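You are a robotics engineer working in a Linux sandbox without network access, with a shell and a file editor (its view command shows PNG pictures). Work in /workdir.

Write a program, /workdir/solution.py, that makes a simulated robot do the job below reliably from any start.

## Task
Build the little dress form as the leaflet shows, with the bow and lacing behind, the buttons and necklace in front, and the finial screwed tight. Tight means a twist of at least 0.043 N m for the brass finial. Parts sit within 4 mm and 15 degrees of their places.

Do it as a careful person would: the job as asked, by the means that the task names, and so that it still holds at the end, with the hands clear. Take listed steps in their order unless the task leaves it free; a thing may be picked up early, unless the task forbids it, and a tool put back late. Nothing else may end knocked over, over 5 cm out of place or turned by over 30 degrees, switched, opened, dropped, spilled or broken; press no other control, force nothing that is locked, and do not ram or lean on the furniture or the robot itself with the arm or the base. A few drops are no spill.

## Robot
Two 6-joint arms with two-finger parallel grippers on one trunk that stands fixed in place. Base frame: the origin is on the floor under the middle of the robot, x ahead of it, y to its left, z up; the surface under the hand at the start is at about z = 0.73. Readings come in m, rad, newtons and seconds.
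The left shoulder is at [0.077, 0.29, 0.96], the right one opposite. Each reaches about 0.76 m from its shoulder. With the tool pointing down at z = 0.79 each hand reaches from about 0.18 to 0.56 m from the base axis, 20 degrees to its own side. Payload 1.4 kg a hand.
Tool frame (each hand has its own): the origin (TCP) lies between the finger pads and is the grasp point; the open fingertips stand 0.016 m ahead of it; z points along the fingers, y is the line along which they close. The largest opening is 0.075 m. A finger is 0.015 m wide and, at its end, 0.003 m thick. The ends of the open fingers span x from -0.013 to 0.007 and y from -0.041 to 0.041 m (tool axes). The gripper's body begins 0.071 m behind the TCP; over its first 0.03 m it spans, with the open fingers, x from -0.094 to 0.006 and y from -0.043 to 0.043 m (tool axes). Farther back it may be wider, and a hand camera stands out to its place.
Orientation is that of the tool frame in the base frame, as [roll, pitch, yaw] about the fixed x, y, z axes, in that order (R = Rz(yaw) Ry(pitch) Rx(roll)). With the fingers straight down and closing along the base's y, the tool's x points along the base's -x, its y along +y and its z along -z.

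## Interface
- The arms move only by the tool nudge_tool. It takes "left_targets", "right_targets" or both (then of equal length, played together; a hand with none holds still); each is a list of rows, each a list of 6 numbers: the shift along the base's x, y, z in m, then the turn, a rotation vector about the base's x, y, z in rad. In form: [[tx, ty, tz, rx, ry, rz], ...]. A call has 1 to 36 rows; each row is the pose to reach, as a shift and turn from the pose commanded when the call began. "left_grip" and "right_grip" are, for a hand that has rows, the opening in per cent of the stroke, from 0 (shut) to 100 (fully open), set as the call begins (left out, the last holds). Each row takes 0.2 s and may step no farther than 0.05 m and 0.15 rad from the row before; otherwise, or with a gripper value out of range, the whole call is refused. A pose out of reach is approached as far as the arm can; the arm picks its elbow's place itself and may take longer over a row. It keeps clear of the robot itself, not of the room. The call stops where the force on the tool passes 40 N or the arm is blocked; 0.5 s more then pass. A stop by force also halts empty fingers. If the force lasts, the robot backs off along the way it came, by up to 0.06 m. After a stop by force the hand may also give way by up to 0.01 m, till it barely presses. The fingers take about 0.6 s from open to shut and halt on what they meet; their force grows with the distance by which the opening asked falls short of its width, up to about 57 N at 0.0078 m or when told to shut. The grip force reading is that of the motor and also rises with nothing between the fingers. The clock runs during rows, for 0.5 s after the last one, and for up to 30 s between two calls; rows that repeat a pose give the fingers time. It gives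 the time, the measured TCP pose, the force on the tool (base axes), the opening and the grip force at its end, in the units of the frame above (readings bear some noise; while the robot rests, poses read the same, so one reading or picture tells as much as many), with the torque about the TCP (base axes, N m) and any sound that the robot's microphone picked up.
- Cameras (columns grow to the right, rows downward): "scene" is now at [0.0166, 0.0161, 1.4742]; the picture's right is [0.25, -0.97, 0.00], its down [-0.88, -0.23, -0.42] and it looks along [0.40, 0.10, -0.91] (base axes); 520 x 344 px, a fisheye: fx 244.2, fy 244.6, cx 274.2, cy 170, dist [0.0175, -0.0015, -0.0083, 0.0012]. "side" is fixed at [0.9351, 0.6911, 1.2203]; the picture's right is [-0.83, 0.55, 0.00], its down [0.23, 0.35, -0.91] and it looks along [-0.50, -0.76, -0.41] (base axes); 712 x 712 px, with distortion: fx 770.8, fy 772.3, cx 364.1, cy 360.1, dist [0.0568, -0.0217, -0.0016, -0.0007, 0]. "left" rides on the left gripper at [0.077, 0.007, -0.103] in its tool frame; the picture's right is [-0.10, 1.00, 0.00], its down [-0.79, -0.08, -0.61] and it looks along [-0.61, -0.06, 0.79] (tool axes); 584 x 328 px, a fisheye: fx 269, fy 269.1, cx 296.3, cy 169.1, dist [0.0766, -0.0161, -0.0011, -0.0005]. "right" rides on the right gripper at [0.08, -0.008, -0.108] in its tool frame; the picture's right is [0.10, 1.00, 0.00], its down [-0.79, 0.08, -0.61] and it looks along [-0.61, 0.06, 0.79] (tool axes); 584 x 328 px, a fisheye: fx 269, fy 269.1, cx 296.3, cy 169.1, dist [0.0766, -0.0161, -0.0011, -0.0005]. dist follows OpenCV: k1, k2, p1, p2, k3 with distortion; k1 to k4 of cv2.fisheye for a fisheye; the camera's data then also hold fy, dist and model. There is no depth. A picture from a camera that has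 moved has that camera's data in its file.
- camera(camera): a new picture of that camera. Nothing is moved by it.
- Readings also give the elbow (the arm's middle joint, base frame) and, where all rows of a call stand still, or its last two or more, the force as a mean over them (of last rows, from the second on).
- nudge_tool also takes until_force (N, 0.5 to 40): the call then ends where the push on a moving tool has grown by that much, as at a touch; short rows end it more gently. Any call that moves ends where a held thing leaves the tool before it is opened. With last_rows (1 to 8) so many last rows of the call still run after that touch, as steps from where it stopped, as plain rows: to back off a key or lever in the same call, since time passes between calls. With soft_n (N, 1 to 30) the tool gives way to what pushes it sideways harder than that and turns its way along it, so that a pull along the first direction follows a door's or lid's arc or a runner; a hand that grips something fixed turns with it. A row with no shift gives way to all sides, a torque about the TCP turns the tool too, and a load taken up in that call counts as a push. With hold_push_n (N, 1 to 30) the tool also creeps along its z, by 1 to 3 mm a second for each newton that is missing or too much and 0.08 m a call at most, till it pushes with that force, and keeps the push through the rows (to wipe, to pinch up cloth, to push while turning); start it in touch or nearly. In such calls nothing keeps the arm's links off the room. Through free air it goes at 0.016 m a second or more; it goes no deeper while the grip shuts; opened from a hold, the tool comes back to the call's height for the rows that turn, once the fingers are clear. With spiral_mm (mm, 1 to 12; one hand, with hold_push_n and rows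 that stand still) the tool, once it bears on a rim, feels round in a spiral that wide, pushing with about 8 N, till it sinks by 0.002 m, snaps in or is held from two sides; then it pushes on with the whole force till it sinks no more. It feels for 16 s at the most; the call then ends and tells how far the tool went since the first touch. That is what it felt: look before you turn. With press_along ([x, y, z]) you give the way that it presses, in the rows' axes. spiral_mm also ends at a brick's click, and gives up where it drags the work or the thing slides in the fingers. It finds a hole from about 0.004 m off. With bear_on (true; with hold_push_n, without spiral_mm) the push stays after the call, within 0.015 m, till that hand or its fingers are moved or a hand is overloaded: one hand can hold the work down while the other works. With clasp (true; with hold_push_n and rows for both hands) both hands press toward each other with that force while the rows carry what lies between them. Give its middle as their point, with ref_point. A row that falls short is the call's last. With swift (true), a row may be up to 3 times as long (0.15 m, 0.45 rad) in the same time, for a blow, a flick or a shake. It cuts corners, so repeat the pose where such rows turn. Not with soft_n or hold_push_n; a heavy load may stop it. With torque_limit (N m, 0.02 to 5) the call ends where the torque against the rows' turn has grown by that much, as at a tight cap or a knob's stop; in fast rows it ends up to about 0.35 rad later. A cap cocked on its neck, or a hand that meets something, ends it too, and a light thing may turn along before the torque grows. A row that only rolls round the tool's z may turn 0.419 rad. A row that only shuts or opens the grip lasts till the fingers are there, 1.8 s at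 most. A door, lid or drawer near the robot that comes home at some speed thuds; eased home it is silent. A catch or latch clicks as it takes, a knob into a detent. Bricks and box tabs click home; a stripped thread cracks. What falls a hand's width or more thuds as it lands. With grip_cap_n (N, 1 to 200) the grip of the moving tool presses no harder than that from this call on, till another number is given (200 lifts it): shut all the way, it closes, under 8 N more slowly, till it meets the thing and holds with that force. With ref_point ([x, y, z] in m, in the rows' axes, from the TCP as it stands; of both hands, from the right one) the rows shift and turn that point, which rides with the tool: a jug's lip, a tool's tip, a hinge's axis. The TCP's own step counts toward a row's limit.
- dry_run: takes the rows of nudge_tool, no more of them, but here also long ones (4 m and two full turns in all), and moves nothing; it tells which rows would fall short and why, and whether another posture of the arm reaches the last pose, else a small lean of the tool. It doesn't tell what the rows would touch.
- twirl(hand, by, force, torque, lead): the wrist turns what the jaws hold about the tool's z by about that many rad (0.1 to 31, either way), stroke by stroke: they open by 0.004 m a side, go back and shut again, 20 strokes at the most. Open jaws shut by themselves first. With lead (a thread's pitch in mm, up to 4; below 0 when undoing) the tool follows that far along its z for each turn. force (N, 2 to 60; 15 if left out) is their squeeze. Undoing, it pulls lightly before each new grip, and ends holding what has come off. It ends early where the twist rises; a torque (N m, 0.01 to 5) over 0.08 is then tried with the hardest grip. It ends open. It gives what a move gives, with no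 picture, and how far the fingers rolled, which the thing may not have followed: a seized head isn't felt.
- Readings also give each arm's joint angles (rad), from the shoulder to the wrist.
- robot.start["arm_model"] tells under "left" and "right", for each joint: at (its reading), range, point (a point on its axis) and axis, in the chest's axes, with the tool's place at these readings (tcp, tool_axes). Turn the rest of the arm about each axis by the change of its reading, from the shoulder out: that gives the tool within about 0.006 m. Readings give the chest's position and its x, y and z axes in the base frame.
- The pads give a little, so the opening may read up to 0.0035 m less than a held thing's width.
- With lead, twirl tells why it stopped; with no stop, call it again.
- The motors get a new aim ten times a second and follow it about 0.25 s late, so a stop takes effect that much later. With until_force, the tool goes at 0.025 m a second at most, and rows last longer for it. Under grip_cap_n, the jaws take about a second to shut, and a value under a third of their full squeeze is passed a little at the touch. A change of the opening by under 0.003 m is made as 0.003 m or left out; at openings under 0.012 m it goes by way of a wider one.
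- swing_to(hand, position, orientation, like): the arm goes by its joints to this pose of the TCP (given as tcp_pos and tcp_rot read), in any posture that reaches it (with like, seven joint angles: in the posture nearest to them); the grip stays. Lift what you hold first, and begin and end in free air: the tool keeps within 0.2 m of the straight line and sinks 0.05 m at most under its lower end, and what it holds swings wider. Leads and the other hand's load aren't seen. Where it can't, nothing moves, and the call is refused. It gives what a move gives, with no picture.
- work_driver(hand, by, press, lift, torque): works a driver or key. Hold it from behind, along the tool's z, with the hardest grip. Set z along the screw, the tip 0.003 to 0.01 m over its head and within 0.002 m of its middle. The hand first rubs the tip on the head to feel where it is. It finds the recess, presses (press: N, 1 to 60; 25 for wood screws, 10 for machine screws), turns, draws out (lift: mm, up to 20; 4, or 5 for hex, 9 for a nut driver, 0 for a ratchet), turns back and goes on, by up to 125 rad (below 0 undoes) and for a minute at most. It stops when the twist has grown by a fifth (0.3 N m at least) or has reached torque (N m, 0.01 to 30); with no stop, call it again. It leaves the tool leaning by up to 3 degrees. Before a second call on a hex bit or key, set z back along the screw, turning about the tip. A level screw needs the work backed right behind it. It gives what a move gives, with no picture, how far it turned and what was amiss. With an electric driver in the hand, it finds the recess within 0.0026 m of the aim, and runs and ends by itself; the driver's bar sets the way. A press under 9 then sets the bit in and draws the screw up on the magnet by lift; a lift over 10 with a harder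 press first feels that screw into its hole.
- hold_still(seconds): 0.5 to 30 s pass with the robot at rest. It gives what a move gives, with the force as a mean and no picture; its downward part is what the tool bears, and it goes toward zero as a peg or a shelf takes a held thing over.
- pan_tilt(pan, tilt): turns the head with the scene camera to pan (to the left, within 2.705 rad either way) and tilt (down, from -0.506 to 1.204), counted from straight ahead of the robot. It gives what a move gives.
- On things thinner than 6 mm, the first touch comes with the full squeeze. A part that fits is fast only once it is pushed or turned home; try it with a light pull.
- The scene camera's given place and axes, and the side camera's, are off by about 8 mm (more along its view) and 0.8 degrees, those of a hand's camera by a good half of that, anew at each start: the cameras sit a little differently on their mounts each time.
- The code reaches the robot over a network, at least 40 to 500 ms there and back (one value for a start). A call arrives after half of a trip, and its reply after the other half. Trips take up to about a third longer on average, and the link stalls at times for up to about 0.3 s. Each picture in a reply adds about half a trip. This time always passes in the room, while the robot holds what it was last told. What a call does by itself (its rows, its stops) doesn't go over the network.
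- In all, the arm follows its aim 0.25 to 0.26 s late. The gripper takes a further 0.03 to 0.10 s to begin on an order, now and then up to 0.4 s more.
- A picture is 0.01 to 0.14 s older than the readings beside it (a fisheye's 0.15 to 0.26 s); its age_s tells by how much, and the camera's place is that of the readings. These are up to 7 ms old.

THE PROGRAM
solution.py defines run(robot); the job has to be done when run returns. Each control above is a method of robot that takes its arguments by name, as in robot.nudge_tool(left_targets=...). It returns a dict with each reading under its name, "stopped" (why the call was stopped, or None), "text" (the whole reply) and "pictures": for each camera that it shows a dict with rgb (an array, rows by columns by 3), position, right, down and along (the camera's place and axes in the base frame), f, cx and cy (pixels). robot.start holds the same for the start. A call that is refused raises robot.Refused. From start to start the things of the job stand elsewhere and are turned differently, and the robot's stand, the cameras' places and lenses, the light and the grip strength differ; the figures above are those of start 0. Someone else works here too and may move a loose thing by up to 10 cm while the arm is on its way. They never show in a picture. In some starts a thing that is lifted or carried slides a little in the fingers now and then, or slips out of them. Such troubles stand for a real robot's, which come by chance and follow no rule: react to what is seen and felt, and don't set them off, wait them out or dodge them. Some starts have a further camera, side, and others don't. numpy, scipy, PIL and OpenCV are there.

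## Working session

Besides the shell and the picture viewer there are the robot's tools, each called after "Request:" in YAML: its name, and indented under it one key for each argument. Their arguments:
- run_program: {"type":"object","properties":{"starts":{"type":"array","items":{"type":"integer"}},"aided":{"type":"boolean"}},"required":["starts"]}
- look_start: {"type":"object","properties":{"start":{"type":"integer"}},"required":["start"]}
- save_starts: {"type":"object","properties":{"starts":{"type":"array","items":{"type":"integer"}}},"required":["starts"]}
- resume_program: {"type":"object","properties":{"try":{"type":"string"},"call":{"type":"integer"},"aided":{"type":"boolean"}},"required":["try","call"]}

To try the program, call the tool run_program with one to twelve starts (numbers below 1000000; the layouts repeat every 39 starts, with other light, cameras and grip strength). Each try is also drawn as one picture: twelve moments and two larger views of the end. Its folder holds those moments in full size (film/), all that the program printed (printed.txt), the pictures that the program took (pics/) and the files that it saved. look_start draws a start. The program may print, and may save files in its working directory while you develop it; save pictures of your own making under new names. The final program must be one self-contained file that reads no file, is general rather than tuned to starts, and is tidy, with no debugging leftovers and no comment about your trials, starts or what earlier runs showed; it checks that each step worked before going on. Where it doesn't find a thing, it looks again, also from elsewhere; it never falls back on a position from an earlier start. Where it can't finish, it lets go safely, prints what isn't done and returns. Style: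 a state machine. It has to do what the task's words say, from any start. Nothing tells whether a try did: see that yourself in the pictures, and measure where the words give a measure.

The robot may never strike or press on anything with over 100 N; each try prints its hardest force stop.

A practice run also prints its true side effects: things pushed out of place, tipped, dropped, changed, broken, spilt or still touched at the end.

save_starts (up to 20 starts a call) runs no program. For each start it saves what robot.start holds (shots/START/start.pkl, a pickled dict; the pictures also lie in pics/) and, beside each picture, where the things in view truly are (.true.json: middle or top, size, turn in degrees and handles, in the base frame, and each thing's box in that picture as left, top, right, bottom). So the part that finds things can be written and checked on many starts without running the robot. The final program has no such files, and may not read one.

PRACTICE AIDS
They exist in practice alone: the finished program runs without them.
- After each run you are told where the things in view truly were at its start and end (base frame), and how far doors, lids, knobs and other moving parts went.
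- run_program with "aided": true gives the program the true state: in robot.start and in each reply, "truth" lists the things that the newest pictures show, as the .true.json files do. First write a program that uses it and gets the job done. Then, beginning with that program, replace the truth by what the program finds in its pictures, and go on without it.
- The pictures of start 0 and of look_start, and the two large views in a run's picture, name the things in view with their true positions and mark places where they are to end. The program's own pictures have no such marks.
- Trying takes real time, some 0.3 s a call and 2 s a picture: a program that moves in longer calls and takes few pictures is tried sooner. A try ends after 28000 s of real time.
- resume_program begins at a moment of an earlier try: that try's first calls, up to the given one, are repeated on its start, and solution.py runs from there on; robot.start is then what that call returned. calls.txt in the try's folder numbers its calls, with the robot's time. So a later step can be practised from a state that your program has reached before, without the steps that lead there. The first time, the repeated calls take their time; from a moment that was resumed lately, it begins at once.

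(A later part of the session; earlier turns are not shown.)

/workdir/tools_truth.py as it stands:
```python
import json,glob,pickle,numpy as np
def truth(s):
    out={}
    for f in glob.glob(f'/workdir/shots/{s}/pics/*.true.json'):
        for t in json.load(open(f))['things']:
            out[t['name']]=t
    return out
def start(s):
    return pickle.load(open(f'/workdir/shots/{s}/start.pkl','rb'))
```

View /workdir/pics/m_scene0.png

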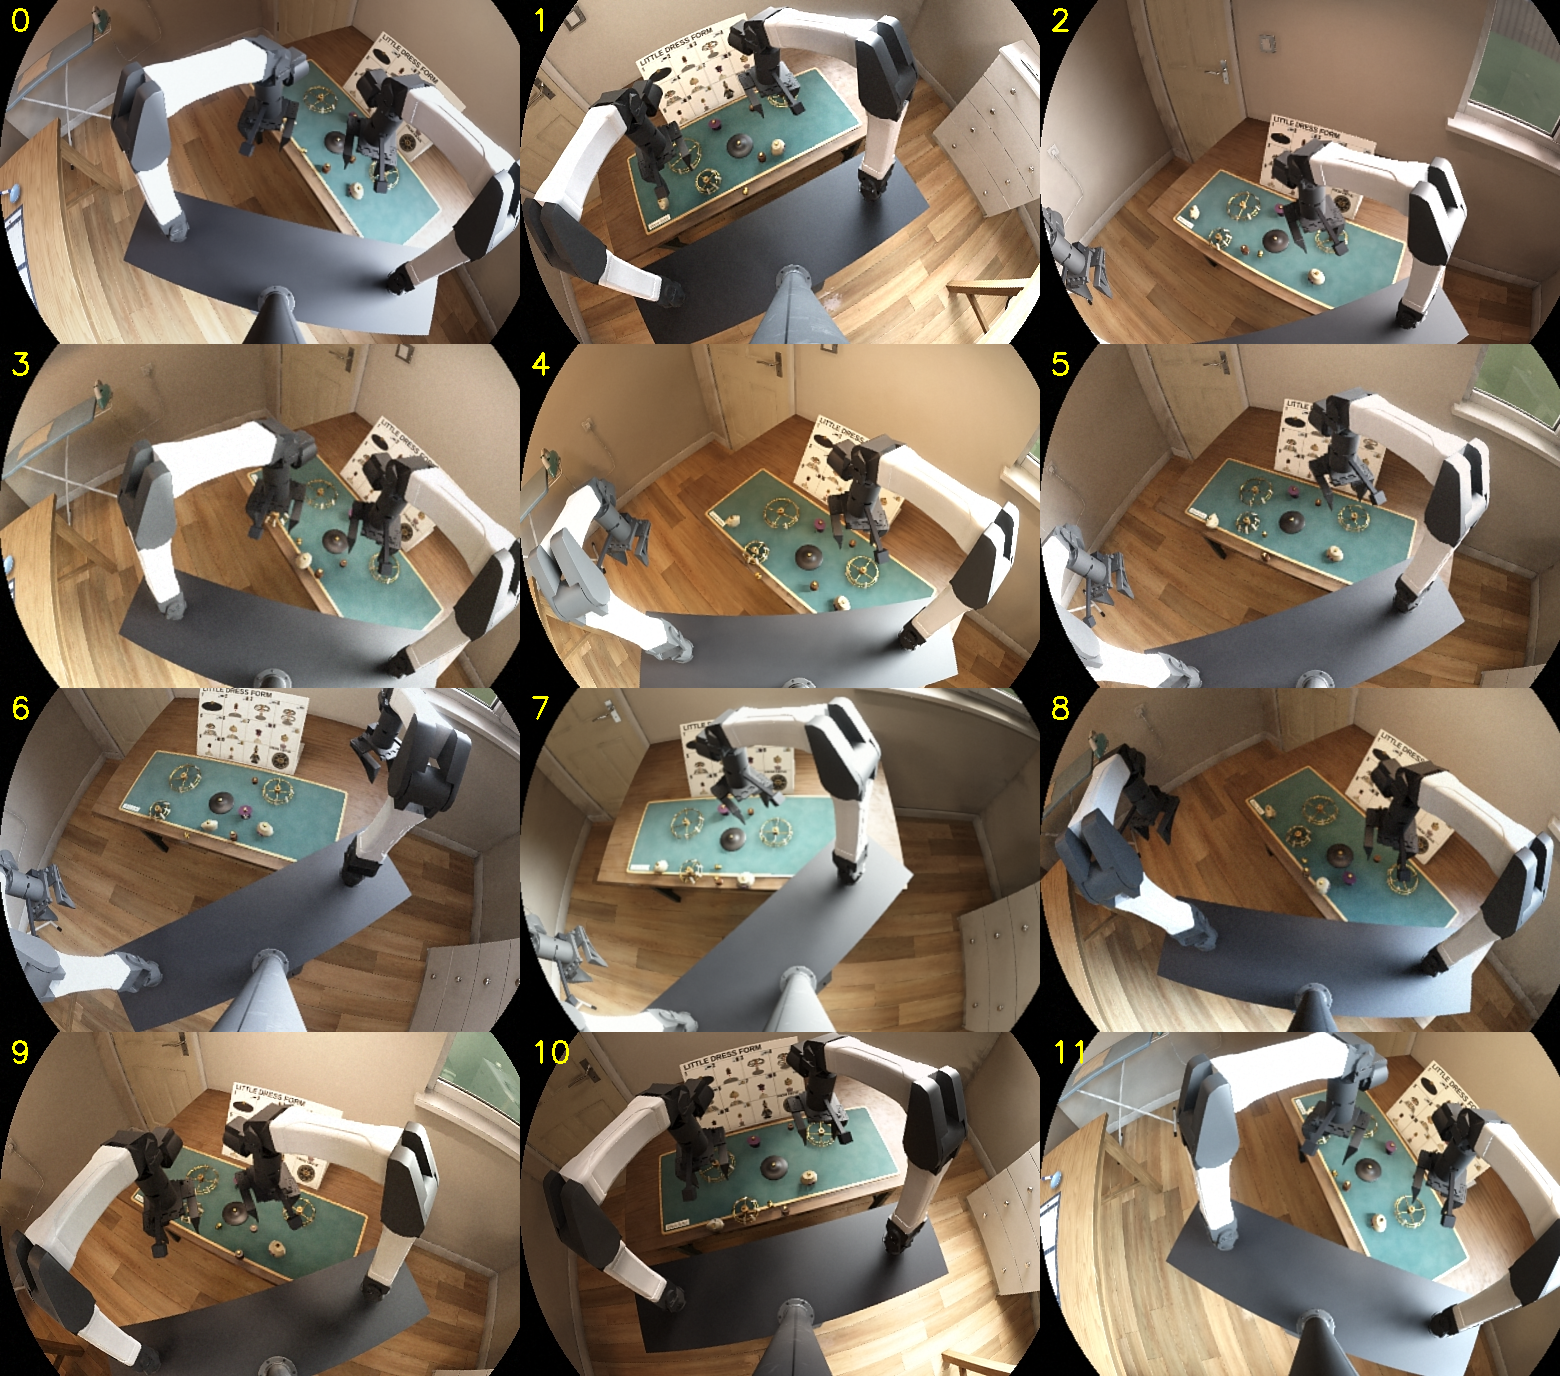

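```bash
cd /workdir; python3 -c "
from tools_truth import *
names=['cast foot','turned column','large skirt hoop','middle skirt hoop','small skirt hoop','hip block','corset block','bust block','neck piece','brass finial']
for s in range(39):
    T=truth(s); d=start(s)
    b=T['teal project board']; 
    line=f\"{s:2d} {'S' if 'side' in d['pictures'] else '-'} B{b['centre'][0]:.2f},{b['centre'][1]:.2f},{b['yaw']:.0f} \"
    for n in names:
        if n not in T: line+='| ?'; continue
        t=T[n]
        line+=f\"|{t['centre'][0]*100:.0f},{t['centre'][1]*100:.0f}\"+(f\" T{t['tilt']}\" if t['tilt'] else '')+('v' if t['foot_top_z'][0]<0.737 else '')
    print(line, set(T)-set(names)-{'teal project board','dress form leaflet'}, T['cast foot']['yaw'], T.get('dress form leaflet',{}).get('centre'))
"
python3 -c "
from tools_truth import *
import cv2
ims=[]
for s in [1,2,4,5,7,10]:
    d=start(s)
    im=d['pictures']['side']['rgb'][:,:,::-1].copy()
    cv2.putText(im,str(s),(10,30),0,1,(0,255,255),2)
    ims.append(im)
cv2.imwrite(f'pics/m_side.png',np.vstack([np.hstack(ims[i:i+3]) for i in range(0,6,3)]))
"
```

```text
 0 S B0.53,-0.11,-135 |51,-8|39,-6|70,0|43,-27|55,12|34,-17|62,-13|72,19|45,-15|44,2 T90 set() -135.0 None
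 1 S B0.45,-0.05,-90 |42,-5|34,-10|49,14|54,-28|36,10|35,-16|53,-0|36,28|54,-15|26,0 T90v set() -90.0 [0.72, -0.05, 0.863]
 2 S B0.49,-0.07,-135 |47,-4|46,7|66,4|42,-24|54,15|30,-13|58,-9|68,25|51,-16|43,2 T90 set() -135.0 [0.686, -0.262, 0.863]
 3 S B0.46,-0.11,-135 |44,-8|30,-5|63,0|38,-27|48,14|34,1|55,-13|64,20|36,-12|40,4 T90 set() -135.0 [0.681, -0.277, 0.863]
 4 S B0.40,-0.08,-135 |38,-6|27,-7|56,3|31,-23|41,12|20,-15|49,-11|54,21|41,-22|32,11 T90v set() -135.0 [0.641, -0.242, 0.863]
 5 S B0.49,-0.14,-135 |47,-12|38,1v|66,-3|41,-33|53,3|30,-21|59,-17|58,16|51,-24|46,-1 set() -135.0 [0.676, -0.352, 0.863]Traceback (most recent call last):
  File "<string>", line 6, in <module>
    b=T['teal project board'];
      ~^^^^^^^^^^^^^^^^^^^^^^
KeyError: 'teal project board'
```

View /workdir/pics/m_side.png

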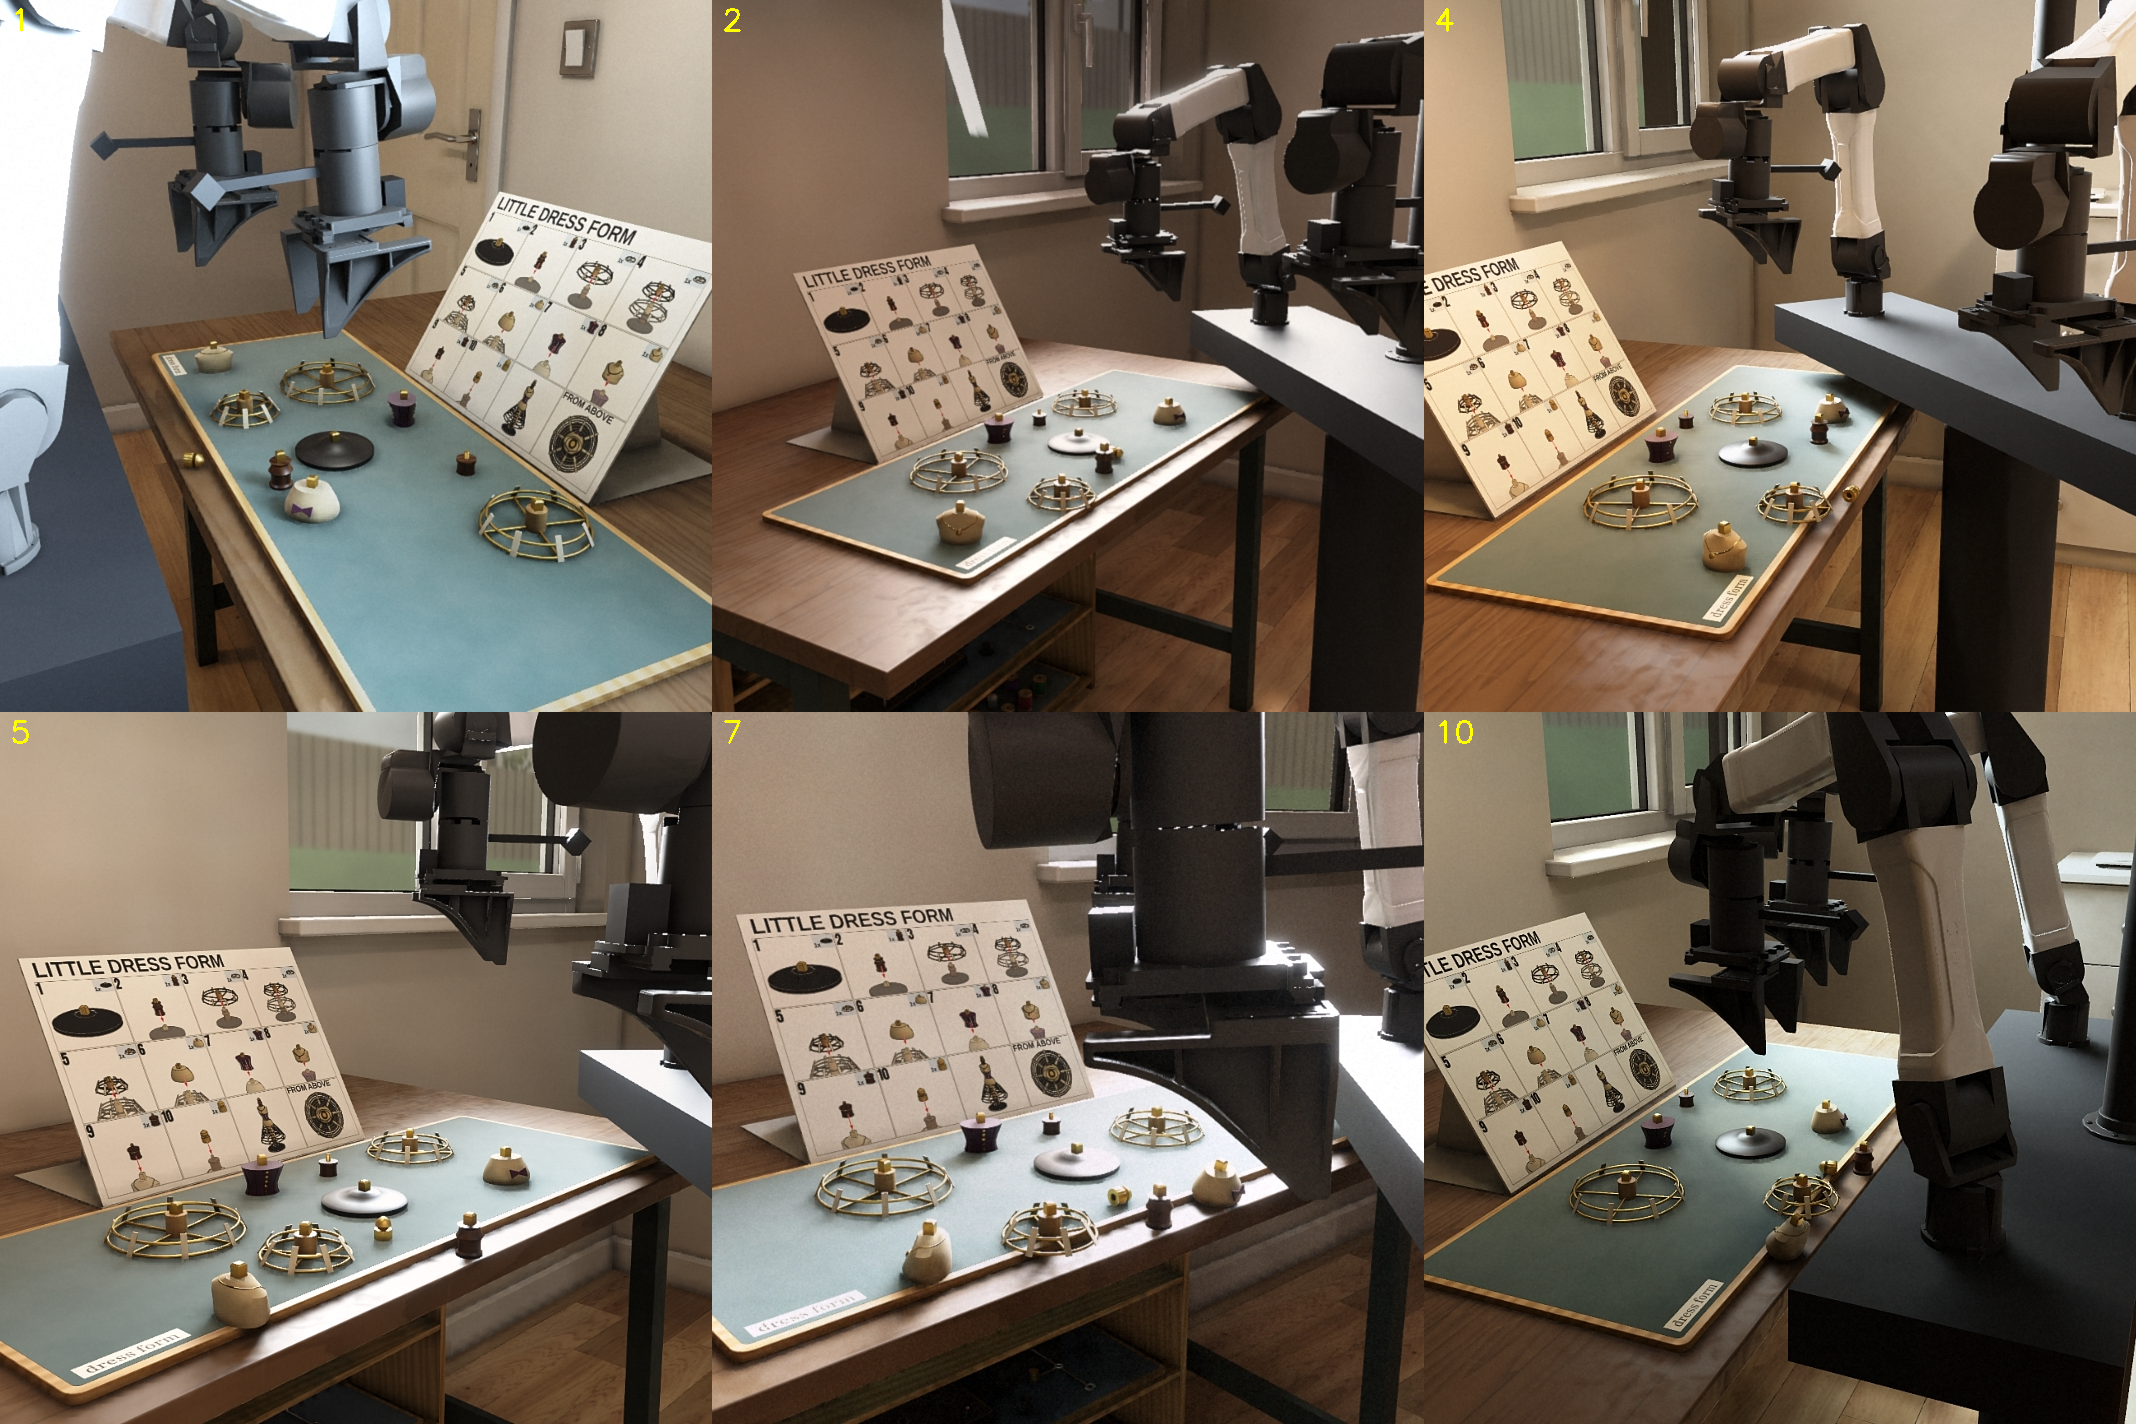

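```bash
cd /workdir; python3 -c "
from tools_truth import *
names=['cast foot','turned column','large skirt hoop','middle skirt hoop','small skirt hoop','hip block','corset block','bust block','neck piece','brass finial']
for s in range(39):
    T=truth(s); d=start(s)
    b=T.get('teal project board',{'centre':[0,0],'yaw':0}); 
    line=f\"{s:2d} {'S' if 'side' in d['pictures'] else '-'} B{b['centre'][0]:.2f},{b['centre'][1]:.2f},{b['yaw']:.0f} \"
    for n in names:
        if n not in T: line+='| ?'; continue
        t=T[n]
        line+=f\"|{t['centre'][0]*100:.0f},{t['centre'][1]*100:.0f}\"+(f\" T{t['tilt']}\" if t['tilt'] else '')+('v' if t['foot_top_z'][0]<0.737 else '')
    print(line, set(T)-set(names)-{'teal project board','dress form leaflet'} or '', T['cast foot']['yaw'])
"
python3 -c "
from tools_truth import *
import cv2
im=start(7)['pictures']['side']['rgb'][:,:,::-1]
a=cv2.resize(im[170:470,10:400],None,fx=4,fy=4,interpolation=cv2.INTER_CUBIC)
cv2.imwrite('pics/z1.png',a)
"
```

```text
 0 S B0.53,-0.11,-135 |51,-8|39,-6|70,0|43,-27|55,12|34,-17|62,-13|72,19|45,-15|44,2 T90  -135.0
 1 S B0.45,-0.05,-90 |42,-5|34,-10|49,14|54,-28|36,10|35,-16|53,-0|36,28|54,-15|26,0 T90v  -90.0
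 2 S B0.49,-0.07,-135 |47,-4|46,7|66,4|42,-24|54,15|30,-13|58,-9|68,25|51,-16|43,2 T90  -135.0
 3 S B0.46,-0.11,-135 |44,-8|30,-5|63,0|38,-27|48,14|34,1|55,-13|64,20|36,-12|40,4 T90  -135.0
 4 S B0.40,-0.08,-135 |38,-6|27,-7|56,3|31,-23|41,12|20,-15|49,-11|54,21|41,-22|32,11 T90v  -135.0
 5 S B0.49,-0.14,-135 |47,-12|38,1v|66,-3|41,-33|53,3|30,-21|59,-17|58,16|51,-24|46,-1  -135.0
 6 S B0.00,0.00,0 |51,-8|36,-7|70,0|46,-29|60,14|34,-17|42,-14|44,-2|54,-23|45,8 T90v  -135.0
 7 S B0.46,-0.18,-135 |44,-16|35,-3v|63,-7|35,-28|45,3|29,-9 T16v|55,-20|54,11|48,-27|39,-6 T90  -135.0
 8 S B0.43,-0.06,-135 |41,-4|33,7|60,5|35,-26|47,12|29,1|32,-7|56,24|41,-16|38,8 T90  -135.0
 9 S B0.49,-0.05,-135 |47,-3|31,-0|65,6|40,-24|53,12|30,-12|58,-8|68,24|39,-7|43,4 T90  -135.0
10 S B0.45,-0.05,-90 |42,-5|26,-5v|49,14|51,-25|30,7|35,-15|53,-0|27,18 T18v|57,-15|30,-1 T90  -90.0
11 S B0.49,0.00,-135 |47,2|38,7|66,11|38,-16|54,24|30,-7|59,-3|63,30|52,-15|41,12 T90  -135.0
12 S B0.49,0.01,-135 |47,3|34,9|66,12|39,-15|53,19|35,-1|58,-1|64,33|49,-11|41,15 T90  -135.0
13 S B0.49,-0.14,-135 |47,-12|33,-17|66,-3|39,-31|53,3|39,-5|59,-17|60,12|51,-24|44,8 T90v  -135.0
14 S B0.46,-0.11,-135 |44,-8|38,-1|63,0|37,-24|50,7|27,-17|55,-13|58,19|48,-20|36,6 T90v  -135.0
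15 S B0.39,-0.18,-135 |37,-16|22,-17|56,-7|29,-41|40,5|23,-30|48,-20|52,14|31,-23|31,-4 T90  -135.0
16 S B0.44,-0.05,-91 |41,-5|31,-6|48,14|48,-24|35,10|35,-23|52,-1|37,30|42,-14|26,13 T90v  -91.0
17 S B0.43,-0.13,-134 |40,-11|29,-9|59,-2|35,-30|46,4|23,-20|52,-16|55,18|44,-23|33,-1 T90  -134.0
18 S B0.43,-0.05,-135 |41,-3|34,4|60,6|36,-22|47,12|27,-12|52,-8|56,26|45,-15|34,12 T90v  -135.0
19 S B0.39,-0.11,-135 |37,-8|33,10v|56,0|29,-27|43,7|22,-2 T13v|48,-13|53,18|34,-17|31,0 T90  -135.0
20 S B0.46,-0.11,-135 |44,-8|30,-12|63,0|36,-27|54,18|35,-3|55,-13|66,14|40,-17|42,12 T90v  -135.0
21 S B0.45,-0.02,-135 |43,-0|29,3|62,8|36,-18|46,18|26,-9|54,-5|55,28|47,-12|40,12 T90  -135.0
22 S B0.50,0.02,-134 |48,4|37,4|66,13|40,-15|53,19|30,-5|59,-1|64,29|52,-8|42,12 T90  -134.0
23 S B0.42,-0.14,-135 |40,-12|24,-22|59,-3|33,-35|46,3|28,-3 T14v|52,-17|54,15|38,-21|38,8 T90v  -135.0
24 S B0.46,-0.04,-135 |44,-1|33,0|63,7|38,-18|50,14|36,8|55,-6|66,22|37,-5|41,18 T90v  -135.0
25 S B0.46,-0.11,-135 |44,-8|29,-13|63,0|35,-33|55,19|35,-3|55,-13|68,15|47,-26|46,15 T90v  -135.0
26 S B0.49,-0.07,-135 |47,-5|38,4|66,4|40,-28|53,10|34,-5|59,-10|70,20|51,-17|47,17 T90v  -135.0
27 S B0.43,-0.07,-90 |40,-7|31,8|48,13|51,-28|29,-9|37,-25|52,-2|34,27|52,-12|26,10 T98v  -90.0
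28 S B0.49,0.00,-135 |47,2|35,13v|66,11|38,-20|54,24|32,-6|42,-7|66,30|48,-16|44,13 T90  -135.0
29 S B0.42,-0.07,-135 |40,-5|36,2|59,4|33,-26|43,14|30,6 T17v|52,-10|55,22|44,-17|39,6  -135.0
30 S B0.39,-0.11,-135 |37,-8|20,-8|56,0|31,-30|43,7|25,-17|48,-13|57,18|41,-20|31,2 T90  -135.0
31 S B0.47,-0.09,-134 |45,-7|30,-15|63,2|39,-25|53,18|35,-2|56,-11|65,22|36,-10|41,1 T90  -134.0
32 S B0.42,-0.07,-135 |40,-5|25,2v|59,4|32,-27|46,10|23,-14|52,-10|54,19|44,-23|37,2 T90  -135.0
33 S B0.42,-0.07,-135 |40,-5|33,2|59,4|30,-23|42,13|23,-14|52,-10|51,23|36,-13|32,8 T90v  -135.0
34 S B0.38,-0.09,-135 |36,-7|28,-1|55,2|28,-32|42,8|22,-16|48,-12|54,23|33,-14|33,6 T90  -135.0
35 S B0.45,-0.05,-90 |42,-5|29,-15|49,14|50,-24|36,10|36,-18|53,-0|36,27|48,-13|27,-3 T90v  -90.0
36 S B0.49,0.00,-135 |47,2|34,-10|66,11|42,-17|49,20|38,12 T21v|59,-3|65,28|41,-2|46,13  -135.0
37 S B0.42,-0.07,-135 |40,-5|31,-1|59,4|31,-30|46,10|27,-14|52,-10|54,20|38,-18|31,7 T90v  -135.0
38 S B0.42,-0.07,-135 |40,-5|36,12v|59,4|32,-29|46,10|28,-8|52,-10|55,24|45,-22|34,7 T90  -135.0
```

View /workdir/pics/z1.png

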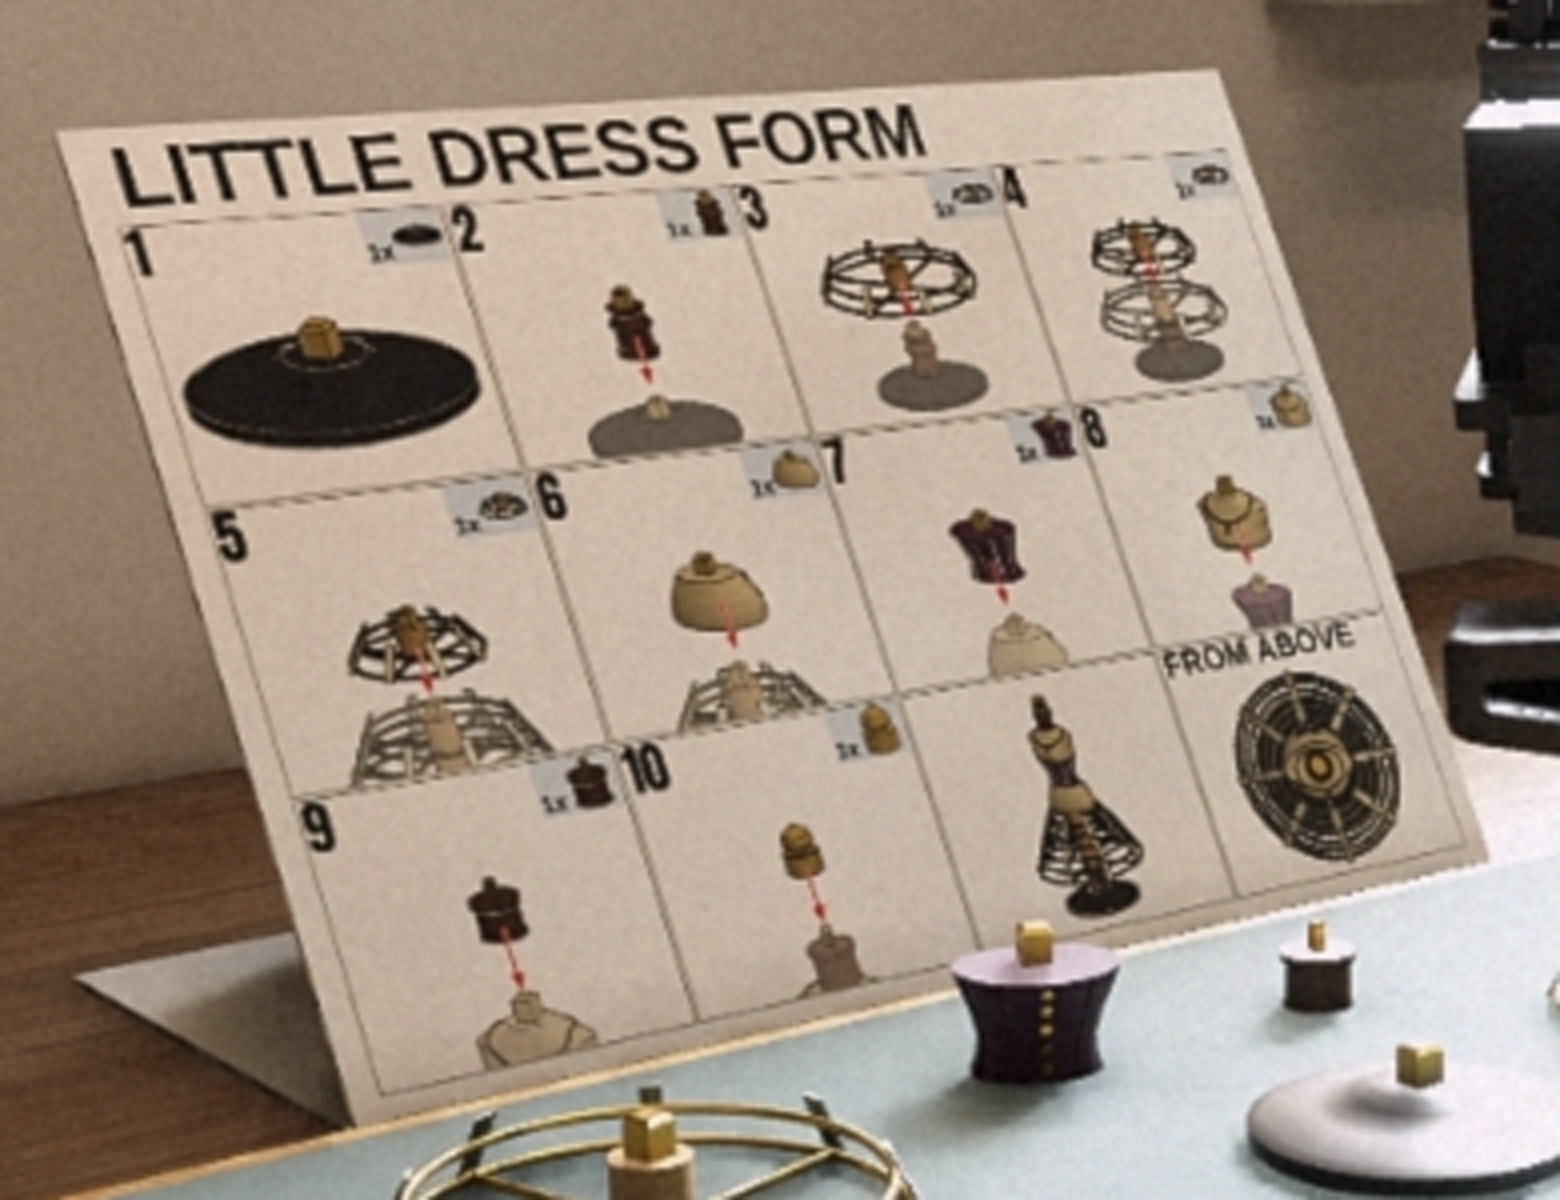

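Request:
look_start:
  start: 6

```text
t: 0.0
left_tcp_pos: [0.2785, 0.4352, 0.9898]
left_tcp_rot: [3.135, 0.002, -3.136]
left_ft_force: [1.4, -0.2, 0.6]
left_wrist_torque: [0.02, -0.03, 0.01]
left_width: 0.075
left_finger_force: 0.1
left_joint angles: [-0.473, 0.084, 0.0, 1.7, 1.354, 1.576, -0.468]
left_elbow: [0.0981, 0.319, 1.2229]
right_tcp_pos: [0.2399, -0.4849, 0.989]
right_tcp_rot: [-3.133, 0.0, 3.138]
right_ft_force: [0.6, -0.5, 0.7]
right_wrist_torque: [0.0, -0.02, 0.02]
right_width: 0.075
right_finger_force: 0.2
right_joint angles: [-0.686, 0.063, 0.0, 1.724, 1.347, 1.578, -0.684]
right_elbow: [0.0878, -0.3229, 1.2229]
chest position: [0.0, 0.0, 0.9602]
chest axes: [[1.0, -0.0002, 0.0], [0.0002, 1.0, 0.0], [0.0, 0.0, 1.0]]
head pan, tilt: [-0.473, 1.201]
pictures: runs/003_start6/pics/000_scene.png, runs/003_start6/pics/000_right.png, runs/003_start6/pics/000_left.png, runs/003_start6/pics/000_side.png
```

View /workdir/runs/003_start6/pics/000_side.png

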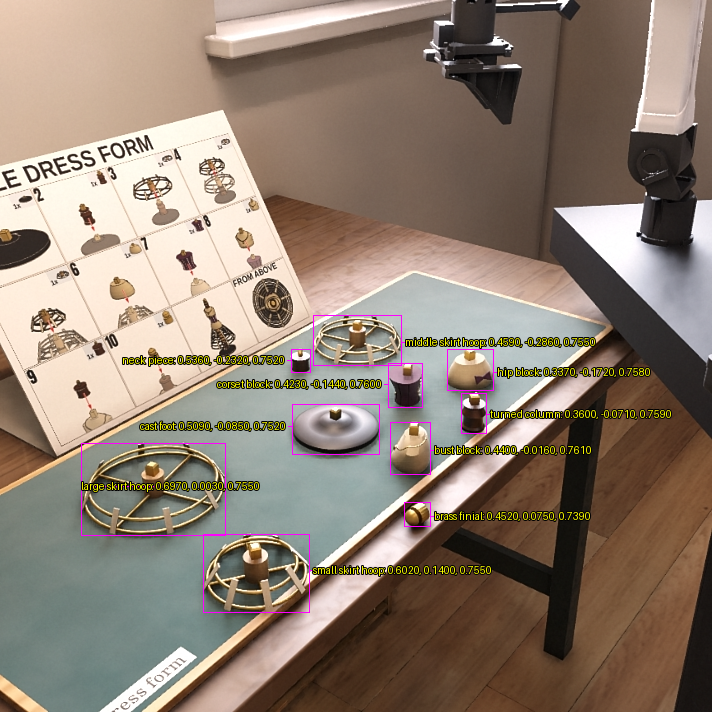

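View /workdir/runs/003_start6/pics/000_scene.png

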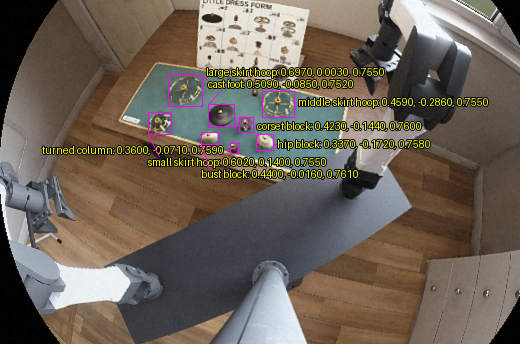

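```bash
cd /workdir; ls runs runs/*; MUJOCO_GL=osmesa python3 -c "
import mujoco
m=mujoco.MjModel.from_xml_string('<mujoco><worldbody><geom size=\"1\"/></worldbody></mujoco>')
r=mujoco.Renderer(m,100,100); print('ok')
" 2>&1 | tail -2; lscpu | grep -E "Model name|Flags" | cut -c1-1500
```

```text
runs:
003_start6

runs/003_start6:
pics
                                        ^^^^^^^^^^^^^^^^
AttributeError: 'NoneType' object has no attribute 'glGetError'bash: lscpu: command not found
```

```bash
cd /workdir; cat > kin1.py <<'EOF'
import numpy as np
from scipy.spatial.transform import Rotation as Rot
LO=np.array([-2.583,-1.536,0.035,-1.536,0.035,-2.059]);HI=np.array([3.019,2.059,3.054,1.536,3.107,2.059])
L1=0.264;L2=np.hypot(0.245,0.06);A2=np.arctan2(0.06,0.245)
def ik(side,p,R):
    # side=+1 left, -1 right
    x,y,z=R.T
    W=p-0.1663*z-0.044*x
    dx,dy=W[0]-0.06,W[1]-0.3*side
    az=np.arctan2(dy,dx);er=np.array([np.cos(az),np.sin(az),0]);et=np.array([-np.sin(az),np.cos(az),0])
    u=z-(z@et)*et;u/=np.linalg.norm(u)     # link direction in plane
    P=W-0.074*u
    r=(P[:2]-[0.06,0.3*side])@er[:2]-0.02;h=P[2]-0.96
    D=np.hypot(r,h);c=(D*D-L1*L1-L2*L2)/(2*L1*L2)
    if abs(c)>1: return None
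    e=np.arccos(c)
    a1=np.arctan2(r,h)-np.arctan2(L2*np.sin(e),L1+L2*np.cos(e))
    q2=a1;q3=e+A2
    pitch=np.arctan2(u@er,u[2])%(2*np.pi)  # from up
    q4=pitch-q2-q3
    a6=np.cross(et,-u)*1.0
    # joint5 axis = et x (-u) -> +x when u down
    s=np.arcsin(z@et)
    q5=np.pi/2+s*side
    x0=-a6;y0=np.cross(z,x0)
    roll=np.arctan2(x@y0,x@x0)
    return np.array([-az*side,q2,q3,q4,q5,-roll*side])
def ok(q,m=0.05): return q is not None and (q>LO+m).all() and (q<HI-m).all()
def toolR(az,tilt):
    return (Rot.from_euler('z',az)*Rot.from_euler('y',-tilt)).as_matrix()@np.diag([-1.,1,-1])
if __name__=='__main__':
    from kin0 import *
    d=start(0)
    for h,sd in (('left',1),('right',-1)):
        k=Kin(d['arm_model'][h])
        for i in range(3):
            q=np.array([0.3,0.3,1.4,0.9,1.3,0.5])+np.random.randn(6)*.2
            p,R=k.fk(q);print((ik(sd,p,R)-q).round(3))
    print('radial reach of TCP from the arm base axis, by z and tilt (az radial, and az +-90 for vertical)')
    for z in (0.75,0.77,0.8,0.85,0.9,0.95,1.0,1.03,1.06):
        s=f'z={z:.2f} '
        for az,tilt in [(0,-30),(0,0),(90,0),(0,15),(0,30),(0,45),(0,60),(0,75),(0,90)]:
            rs=[r for r in np.arange(0.05,0.85,0.005) if ok(ik(1,np.array([0.06+r,0.3,z]),toolR(np.radians(az),np.radians(tilt))))]
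            s+=f'|{az},{tilt}: '+(f'{min(rs):.2f}-{max(rs):.2f} ' if rs else ' --  ')
        print(s)
    for st in range(0,39,4):
        d=start(st); print([(c,p['f'],p['cx'],p['rgb'].shape[:2]) for c,p in d['pictures'].items()])
EOF
python3 kin1.py
```

```text
[-0.  0. -0. -0.  0. -0.]
[-0.  0. -0. -0. -0. -0.]
[-0.  0. -0.  0. -0. -0.]
[-0. -0.  0.  0. -0. -0.]
[-0. -0.  0.  0. -0. -0.]
[-0. -0.  0. -0. -0.  0.]
radial reach of TCP from the arm base axis, by z and tilt (az radial, and az +-90 for vertical)
z=0.75 |0,-30: 0.05-0.35 |0,0: 0.07-0.49 |90,0: 0.10-0.53 |0,15: 0.13-0.55 |0,30: 0.20-0.61 |0,45: 0.26-0.67 |0,60: 0.33-0.71 |0,75: 0.48-0.74 |0,90: 0.59-0.74 
z=0.77 |0,-30: 0.05-0.34 |0,0: 0.06-0.48 |90,0: 0.09-0.53 |0,15: 0.12-0.55 |0,30: 0.19-0.61 |0,45: 0.26-0.67 |0,60: 0.31-0.72 |0,75: 0.46-0.74 |0,90: 0.59-0.75 
z=0.80 |0,-30: 0.05-0.33 |0,0: 0.05-0.48 |90,0: 0.07-0.52 |0,15: 0.09-0.54 |0,30: 0.17-0.61 |0,45: 0.25-0.67 |0,60: 0.30-0.72 |0,75: 0.43-0.75 |0,90: 0.57-0.76 
z=0.85 |0,-30: 0.05-0.30 |0,0: 0.05-0.47 |90,0: 0.05-0.51 |0,15: 0.05-0.53 |0,30: 0.07-0.60 |0,45: 0.19-0.66 |0,60: 0.29-0.72 |0,75: 0.35-0.75 |0,90: 0.54-0.77 
z=0.90 |0,-30: 0.05-0.24 |0,0: 0.05-0.44 |90,0: 0.05-0.49 |0,15: 0.05-0.52 |0,30: 0.05-0.58 |0,45: 0.12-0.65 |0,60: 0.18-0.71 |0,75: 0.33-0.75 |0,90: 0.48-0.77 
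z=0.95 |0,-30:  --  |0,0: 0.05-0.40 |90,0: 0.08-0.44 |0,15: 0.05-0.49 |0,30: 0.05-0.56 |0,45: 0.09-0.63 |0,60: 0.16-0.70 |0,75: 0.26-0.74 |0,90: 0.35-0.77 
z=1.00 |0,-30:  --  |0,0: 0.12-0.33 |90,0: 0.16-0.37 |0,15: 0.08-0.46 |0,30: 0.06-0.54 |0,45: 0.09-0.61 |0,60: 0.12-0.68 |0,75: 0.20-0.73 |0,90: 0.31-0.76 
z=1.03 |0,-30:  --  |0,0:  --  |90,0:  --  |0,15: 0.11-0.42 |0,30: 0.08-0.52 |0,45: 0.09-0.59 |0,60: 0.12-0.66 |0,75: 0.18-0.72 |0,90: 0.23-0.76 
z=1.06 |0,-30:  --  |0,0:  --  |90,0:  --  |0,15: 0.16-0.37 |0,30: 0.10-0.49 |0,45: 0.09-0.57 |0,60: 0.12-0.65 |0,75: 0.15-0.71 |0,90: 0.22-0.75 
[('scene', 244.2, 274.2, (344, 520)), ('right', 269.0, 296.3, (328, 584)), ('left', 269.0, 296.3, (328, 584)), ('side', 770.8, 364.1, (712, 712))]
[('scene', 244.2, 274.2, (344, 520)), ('right', 269.0, 296.3, (328, 584)), ('left', 269.0, 296.3, (328, 584)), ('side', 960.9, 364.1, (712, 712))]
[('scene', 244.2, 274.2, (344, 520)), ('right', 269.0, 296.3, (328, 584)), ('left', 269.0, 296.3, (328, 584)), ('side', 960.9, 364.1, (712, 712))]
[('scene', 244.2, 274.2, (344, 520)), ('right', 269.0, 296.3, (328, 584)), ('left', 269.0, 296.3, (328, 584)), ('side', 926.7, 364.1, (712, 712))]
[('scene', 244.2, 274.2, (344, 520)), ('right', 269.0, 296.3, (328, 584)), ('left', 269.0, 296.3, (328, 584)), ('side', 960.9, 364.1, (712, 712))]
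[('scene', 244.2, 274.2, (344, 520)), ('right', 269.0, 296.3, (328, 584)), ('left', 269.0, 296.3, (328, 584)), ('side', 620.0, 364.1, (712, 712))]
[('scene', 244.2, 274.2, (344, 520)), ('right', 269.0, 296.3, (328, 584)), ('left', 269.0, 296.3, (328, 584)), ('side', 960.9, 364.1, (712, 712))]
[('scene', 244.2, 274.2, (344, 520)), ('right', 269.0, 296.3, (328, 584)), ('left', 269.0, 296.3, (328, 584)), ('side', 803.4, 364.1, (712, 712))]
[('scene', 244.2, 274.2, (344, 520)), ('right', 269.0, 296.3, (328, 584)), ('left', 269.0, 296.3, (328, 584)), ('side', 811.9, 364.1, (712, 712))]
[('scene', 244.2, 274.2, (344, 520)), ('right', 269.0, 296.3, (328, 584)), ('left', 269.0, 296.3, (328, 584)), ('side', 960.9, 364.1, (712, 712))]
```

```bash
cd /workdir; cat > solution.py <<'EOF'
import numpy as np, pickle, os, time, sys
from scipy.spatial.transform import Rotation as Rot
LOG=[]
def toolR(az,tilt):
    return (Rot.from_euler('z',az)*Rot.from_euler('y',-tilt)).as_matrix()@np.diag([-1.,1,-1])
def run(robot):
    print(os.getcwd(), os.listdir('.'), os.path.exists('/workdir/kin1.py'), os.cpu_count(), [a for a in dir(robot) if a[0]!='_'])
    def call(name,**k):
        t=time.time()
        try: r=getattr(robot,name)(**k)
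        except robot.Refused as e:
            print('refused',name,e); return None
        print(name,'%.1fs'%(time.time()-t),'t',r.get('t'),list(r.get('pictures',{})),r.get('stopped'))
        LOG.append((name,k,r)); return r
    LOG.append(('start',{},robot.start))
    T={t['name']:t for t in robot.start['truth']}
    print(robot.start['truth'][0])
    r=call('nudge_tool',right_targets=[[0,0,0.01,0,0,0]]); print(r['text']); print(r.keys())
    r=call('dry_run',right_targets=[[0.6,0,0.01,0,0,0]]); print(r['text'])
    r=call('camera',camera='right'); print(r['text']); print(r.keys())
    def view(h,p,az,tilt):
        R=toolR(np.radians(az),np.radians(tilt))
        r=call('swing_to',hand=h,position=list(map(float,p)),orientation=Rot.from_matrix(R).as_euler('xyz').tolist())
        if r is None: return
        print('   ',np.round(np.array(r[h+'_tcp_pos'])-p,4),np.round(np.degrees((Rot.from_euler('xyz',r[h+'_tcp_rot'])*Rot.from_matrix(R).inv()).as_rotvec()),1))
        call('camera',camera=h)
        return r
    r=view('right',[0.35,-0.15,0.92],30,0); print(r['text'])
    for n,az,tl in [('hip block',20,0),('turned column',30,0),('corset block',20,0),('middle skirt hoop',0,0),('neck piece',0,15),('cast foot',20,15)]:
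        c=np.array(T[n]['centre']); c[2]=0.815
        view('right',c,az,tl)
    view('right',[0.3,-0.3,0.95],0,0)
    for n,az,tl in [('brass finial',-30,0),('bust block',-30,15),('small skirt hoop',-20,30),('large skirt hoop',-25,50)]:
        c=np.array(T[n]['centre']); c[2]=0.815
        view('left',c,az,tl)
    call('camera',camera='side')
    pickle.dump(LOG,open('log.pkl','wb'))
EOF
```

```text
(no output)
```

Request:
run_program:
  starts: [6]
  aided: true

```text
start 6: the program ran to its end; ended at 18 s after 27 calls; force stops 0; side effects: none; picture: runs/004_start6/film.png
truly, at the start (base frame, m): cast foot middle [0.509, -0.085, 0.752], turned -135.0 degrees; turned column middle [0.36, -0.071, 0.759], turned 1.0 degrees; large skirt hoop middle [0.697, 0.003, 0.755], turned -120.0 degrees; middle skirt hoop middle [0.459, -0.286, 0.755], turned -35.0 degrees; small skirt hoop middle [0.602, 0.14, 0.755], turned 101.0 degrees; hip block middle [0.337, -0.172, 0.758], turned 25.0 degrees; corset block middle [0.423, -0.144, 0.76], turned 70.0 degrees; bust block middle [0.44, -0.016, 0.761], turned 73.0 degrees; neck piece middle [0.536, -0.232, 0.752], turned 40.0 degrees; brass finial middle [0.452, 0.075, 0.739], turned 35.0 degrees
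truly, at the end (base frame, m): cast foot middle [0.509, -0.085, 0.752], turned -135.0 degrees; turned column middle [0.36, -0.071, 0.759], turned 1.0 degrees; large skirt hoop middle [0.697, 0.003, 0.755], turned -120.0 degrees; middle skirt hoop middle [0.459, -0.286, 0.755], turned -35.0 degrees; small skirt hoop middle [0.602, 0.14, 0.755], turned 101.0 degrees; hip block middle [0.337, -0.172, 0.758], turned 25.0 degrees; corset block middle [0.423, -0.144, 0.76], turned 70.0 degrees; bust block middle [0.44, -0.016, 0.761], turned 73.0 degrees; neck piece middle [0.536, -0.232, 0.752], turned 40.0 degrees; brass finial middle [0.452, 0.075, 0.739], turned 35.0 degrees; teal project board middle [0.53, -0.106, 0.734], turned -135.0 degrees; dress form leaflet middle [0.721, -0.297, 0.863], turned -135.0 degrees
t_torque', 'right_width', 'right_finger_force', 'right_joint angles', 'right_elbow', "right joints allow a turn about the tool's z of", 'chest position', 'chest axes', 'head pan, tilt', 'truth', 'pictures'])
dry_run 0.5s t None [] None
right hand would fall short: row 1 (row 1: joint 4 at its end (1 is at the shoulder); short by 0.468 m and 0.0 rad; no clear posture reaches the last pose from here)
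camera 1.8s t None ['right'] None
taken
dict_keys(['stopped', 'text', 'taken', 'truth', 'pictures'])
swing_to 2.2s t 2.9 [] None
    [0.0006 0.0005 0.0001] [-0.  -0.1 -0. ]
camera 1.7s t None ['right'] None
t: 2.9
left_tcp_pos: [0.2783, 0.4354, 0.9898]
left_tcp_rot: [3.135, 0.002, -3.136]
left_ft_force: [-0.7, 0.1, 0.2]
left_wrist_torque: [-0.02, 0.01, -0.02]
left_width: 0.075
left_finger_force: 0.0
left_joint angles: [-0.473, 0.084, 0.0, 1.7, 1.354, 1.576, -0.468]
left_elbow: [0.0969, 0.319, 1.2231]
right_tcp_pos: [0.3506, -0.1495, 0.9201]
right_tcp_rot: [-3.14, 0.002, -2.618]
right_ft_force: [5.8, 2.4, 0.7]
right_wrist_torque: [-0.04, 0.05, 0.0]
right_width: 0.075
right_finger_force: 0.1
right_joint angles: [0.483, 0.396, 0.0, 1.585, 1.157, 1.573, -0.04]
right_elbow: [0.1681, -0.243, 1.2028]
chest position: [0.0, 0.0, 0.9602]
chest axes: [[1.0, 0.0001, 0.0], [-0.0001, 1.0, 0.0], [0.0, 0.0, 1.0]]
head pan, tilt: [-0.473, 1.201]
swing_to 1.4s t 4.2 [] None
    [0.0009 0.0001 0.0011] [ 0.1 -0.3  0.5]
camera 1.7s t None ['right'] None
swing_to 1.5s t 5.6 [] None
    [0.0001 0.0008 0.0007] [ 0.2 -0.2  0.1]
camera 2.5s t None ['right'] None
swing_to 1.2s t 6.8 [] None
    [0.0002 0.0011 0.0002] [ 0.  -0.3  0.1]
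camera 1.8s t None ['right'] None
swing_to 1.6s t 8.2 [] None
    [0.0008 0.0006 0.0001] [-0.1 -0.1 -0. ]
camera 2.2s t None ['right'] None
swing_to 1.4s t 9.4 [] None
    [-0.001  0.     0.001] [0.1 0.1 0.2]
camera 2.1s t None ['right'] None
swing_to 1.1s t 10.7 [] None
    [0.002  0.0006 0.0014] [ 0.1 -0.5 -0.5]
camera 2.1s t None ['right'] None
swing_to 1.7s t 12.4 [] None
    [ 0.0011 -0.001   0.    ] [-0.3 -0.2 -0.1]
camera 1.5s t None ['right'] None
swing_to 2.1s t 14.2 [] None
    [0.0002 0.0004 0.0032] [-0.2  0.4 -0.2]
camera 1.8s t None ['left'] None
swing_to 1.5s t 15.4 [] None
    [ 0.0005  0.0002 -0.0009] [-0.1  0.3  0. ]
camera 1.7s t None ['left'] None
swing_to 1.5s t 16.8 [] None
    [-0.0005 -0.0008  0.001 ] [ 0.  -0.   0.1]
camera 2.3s t None ['left'] None
refused swing_to it found no way there; nothing moved
camera 1.7s t None ['side'] None
```

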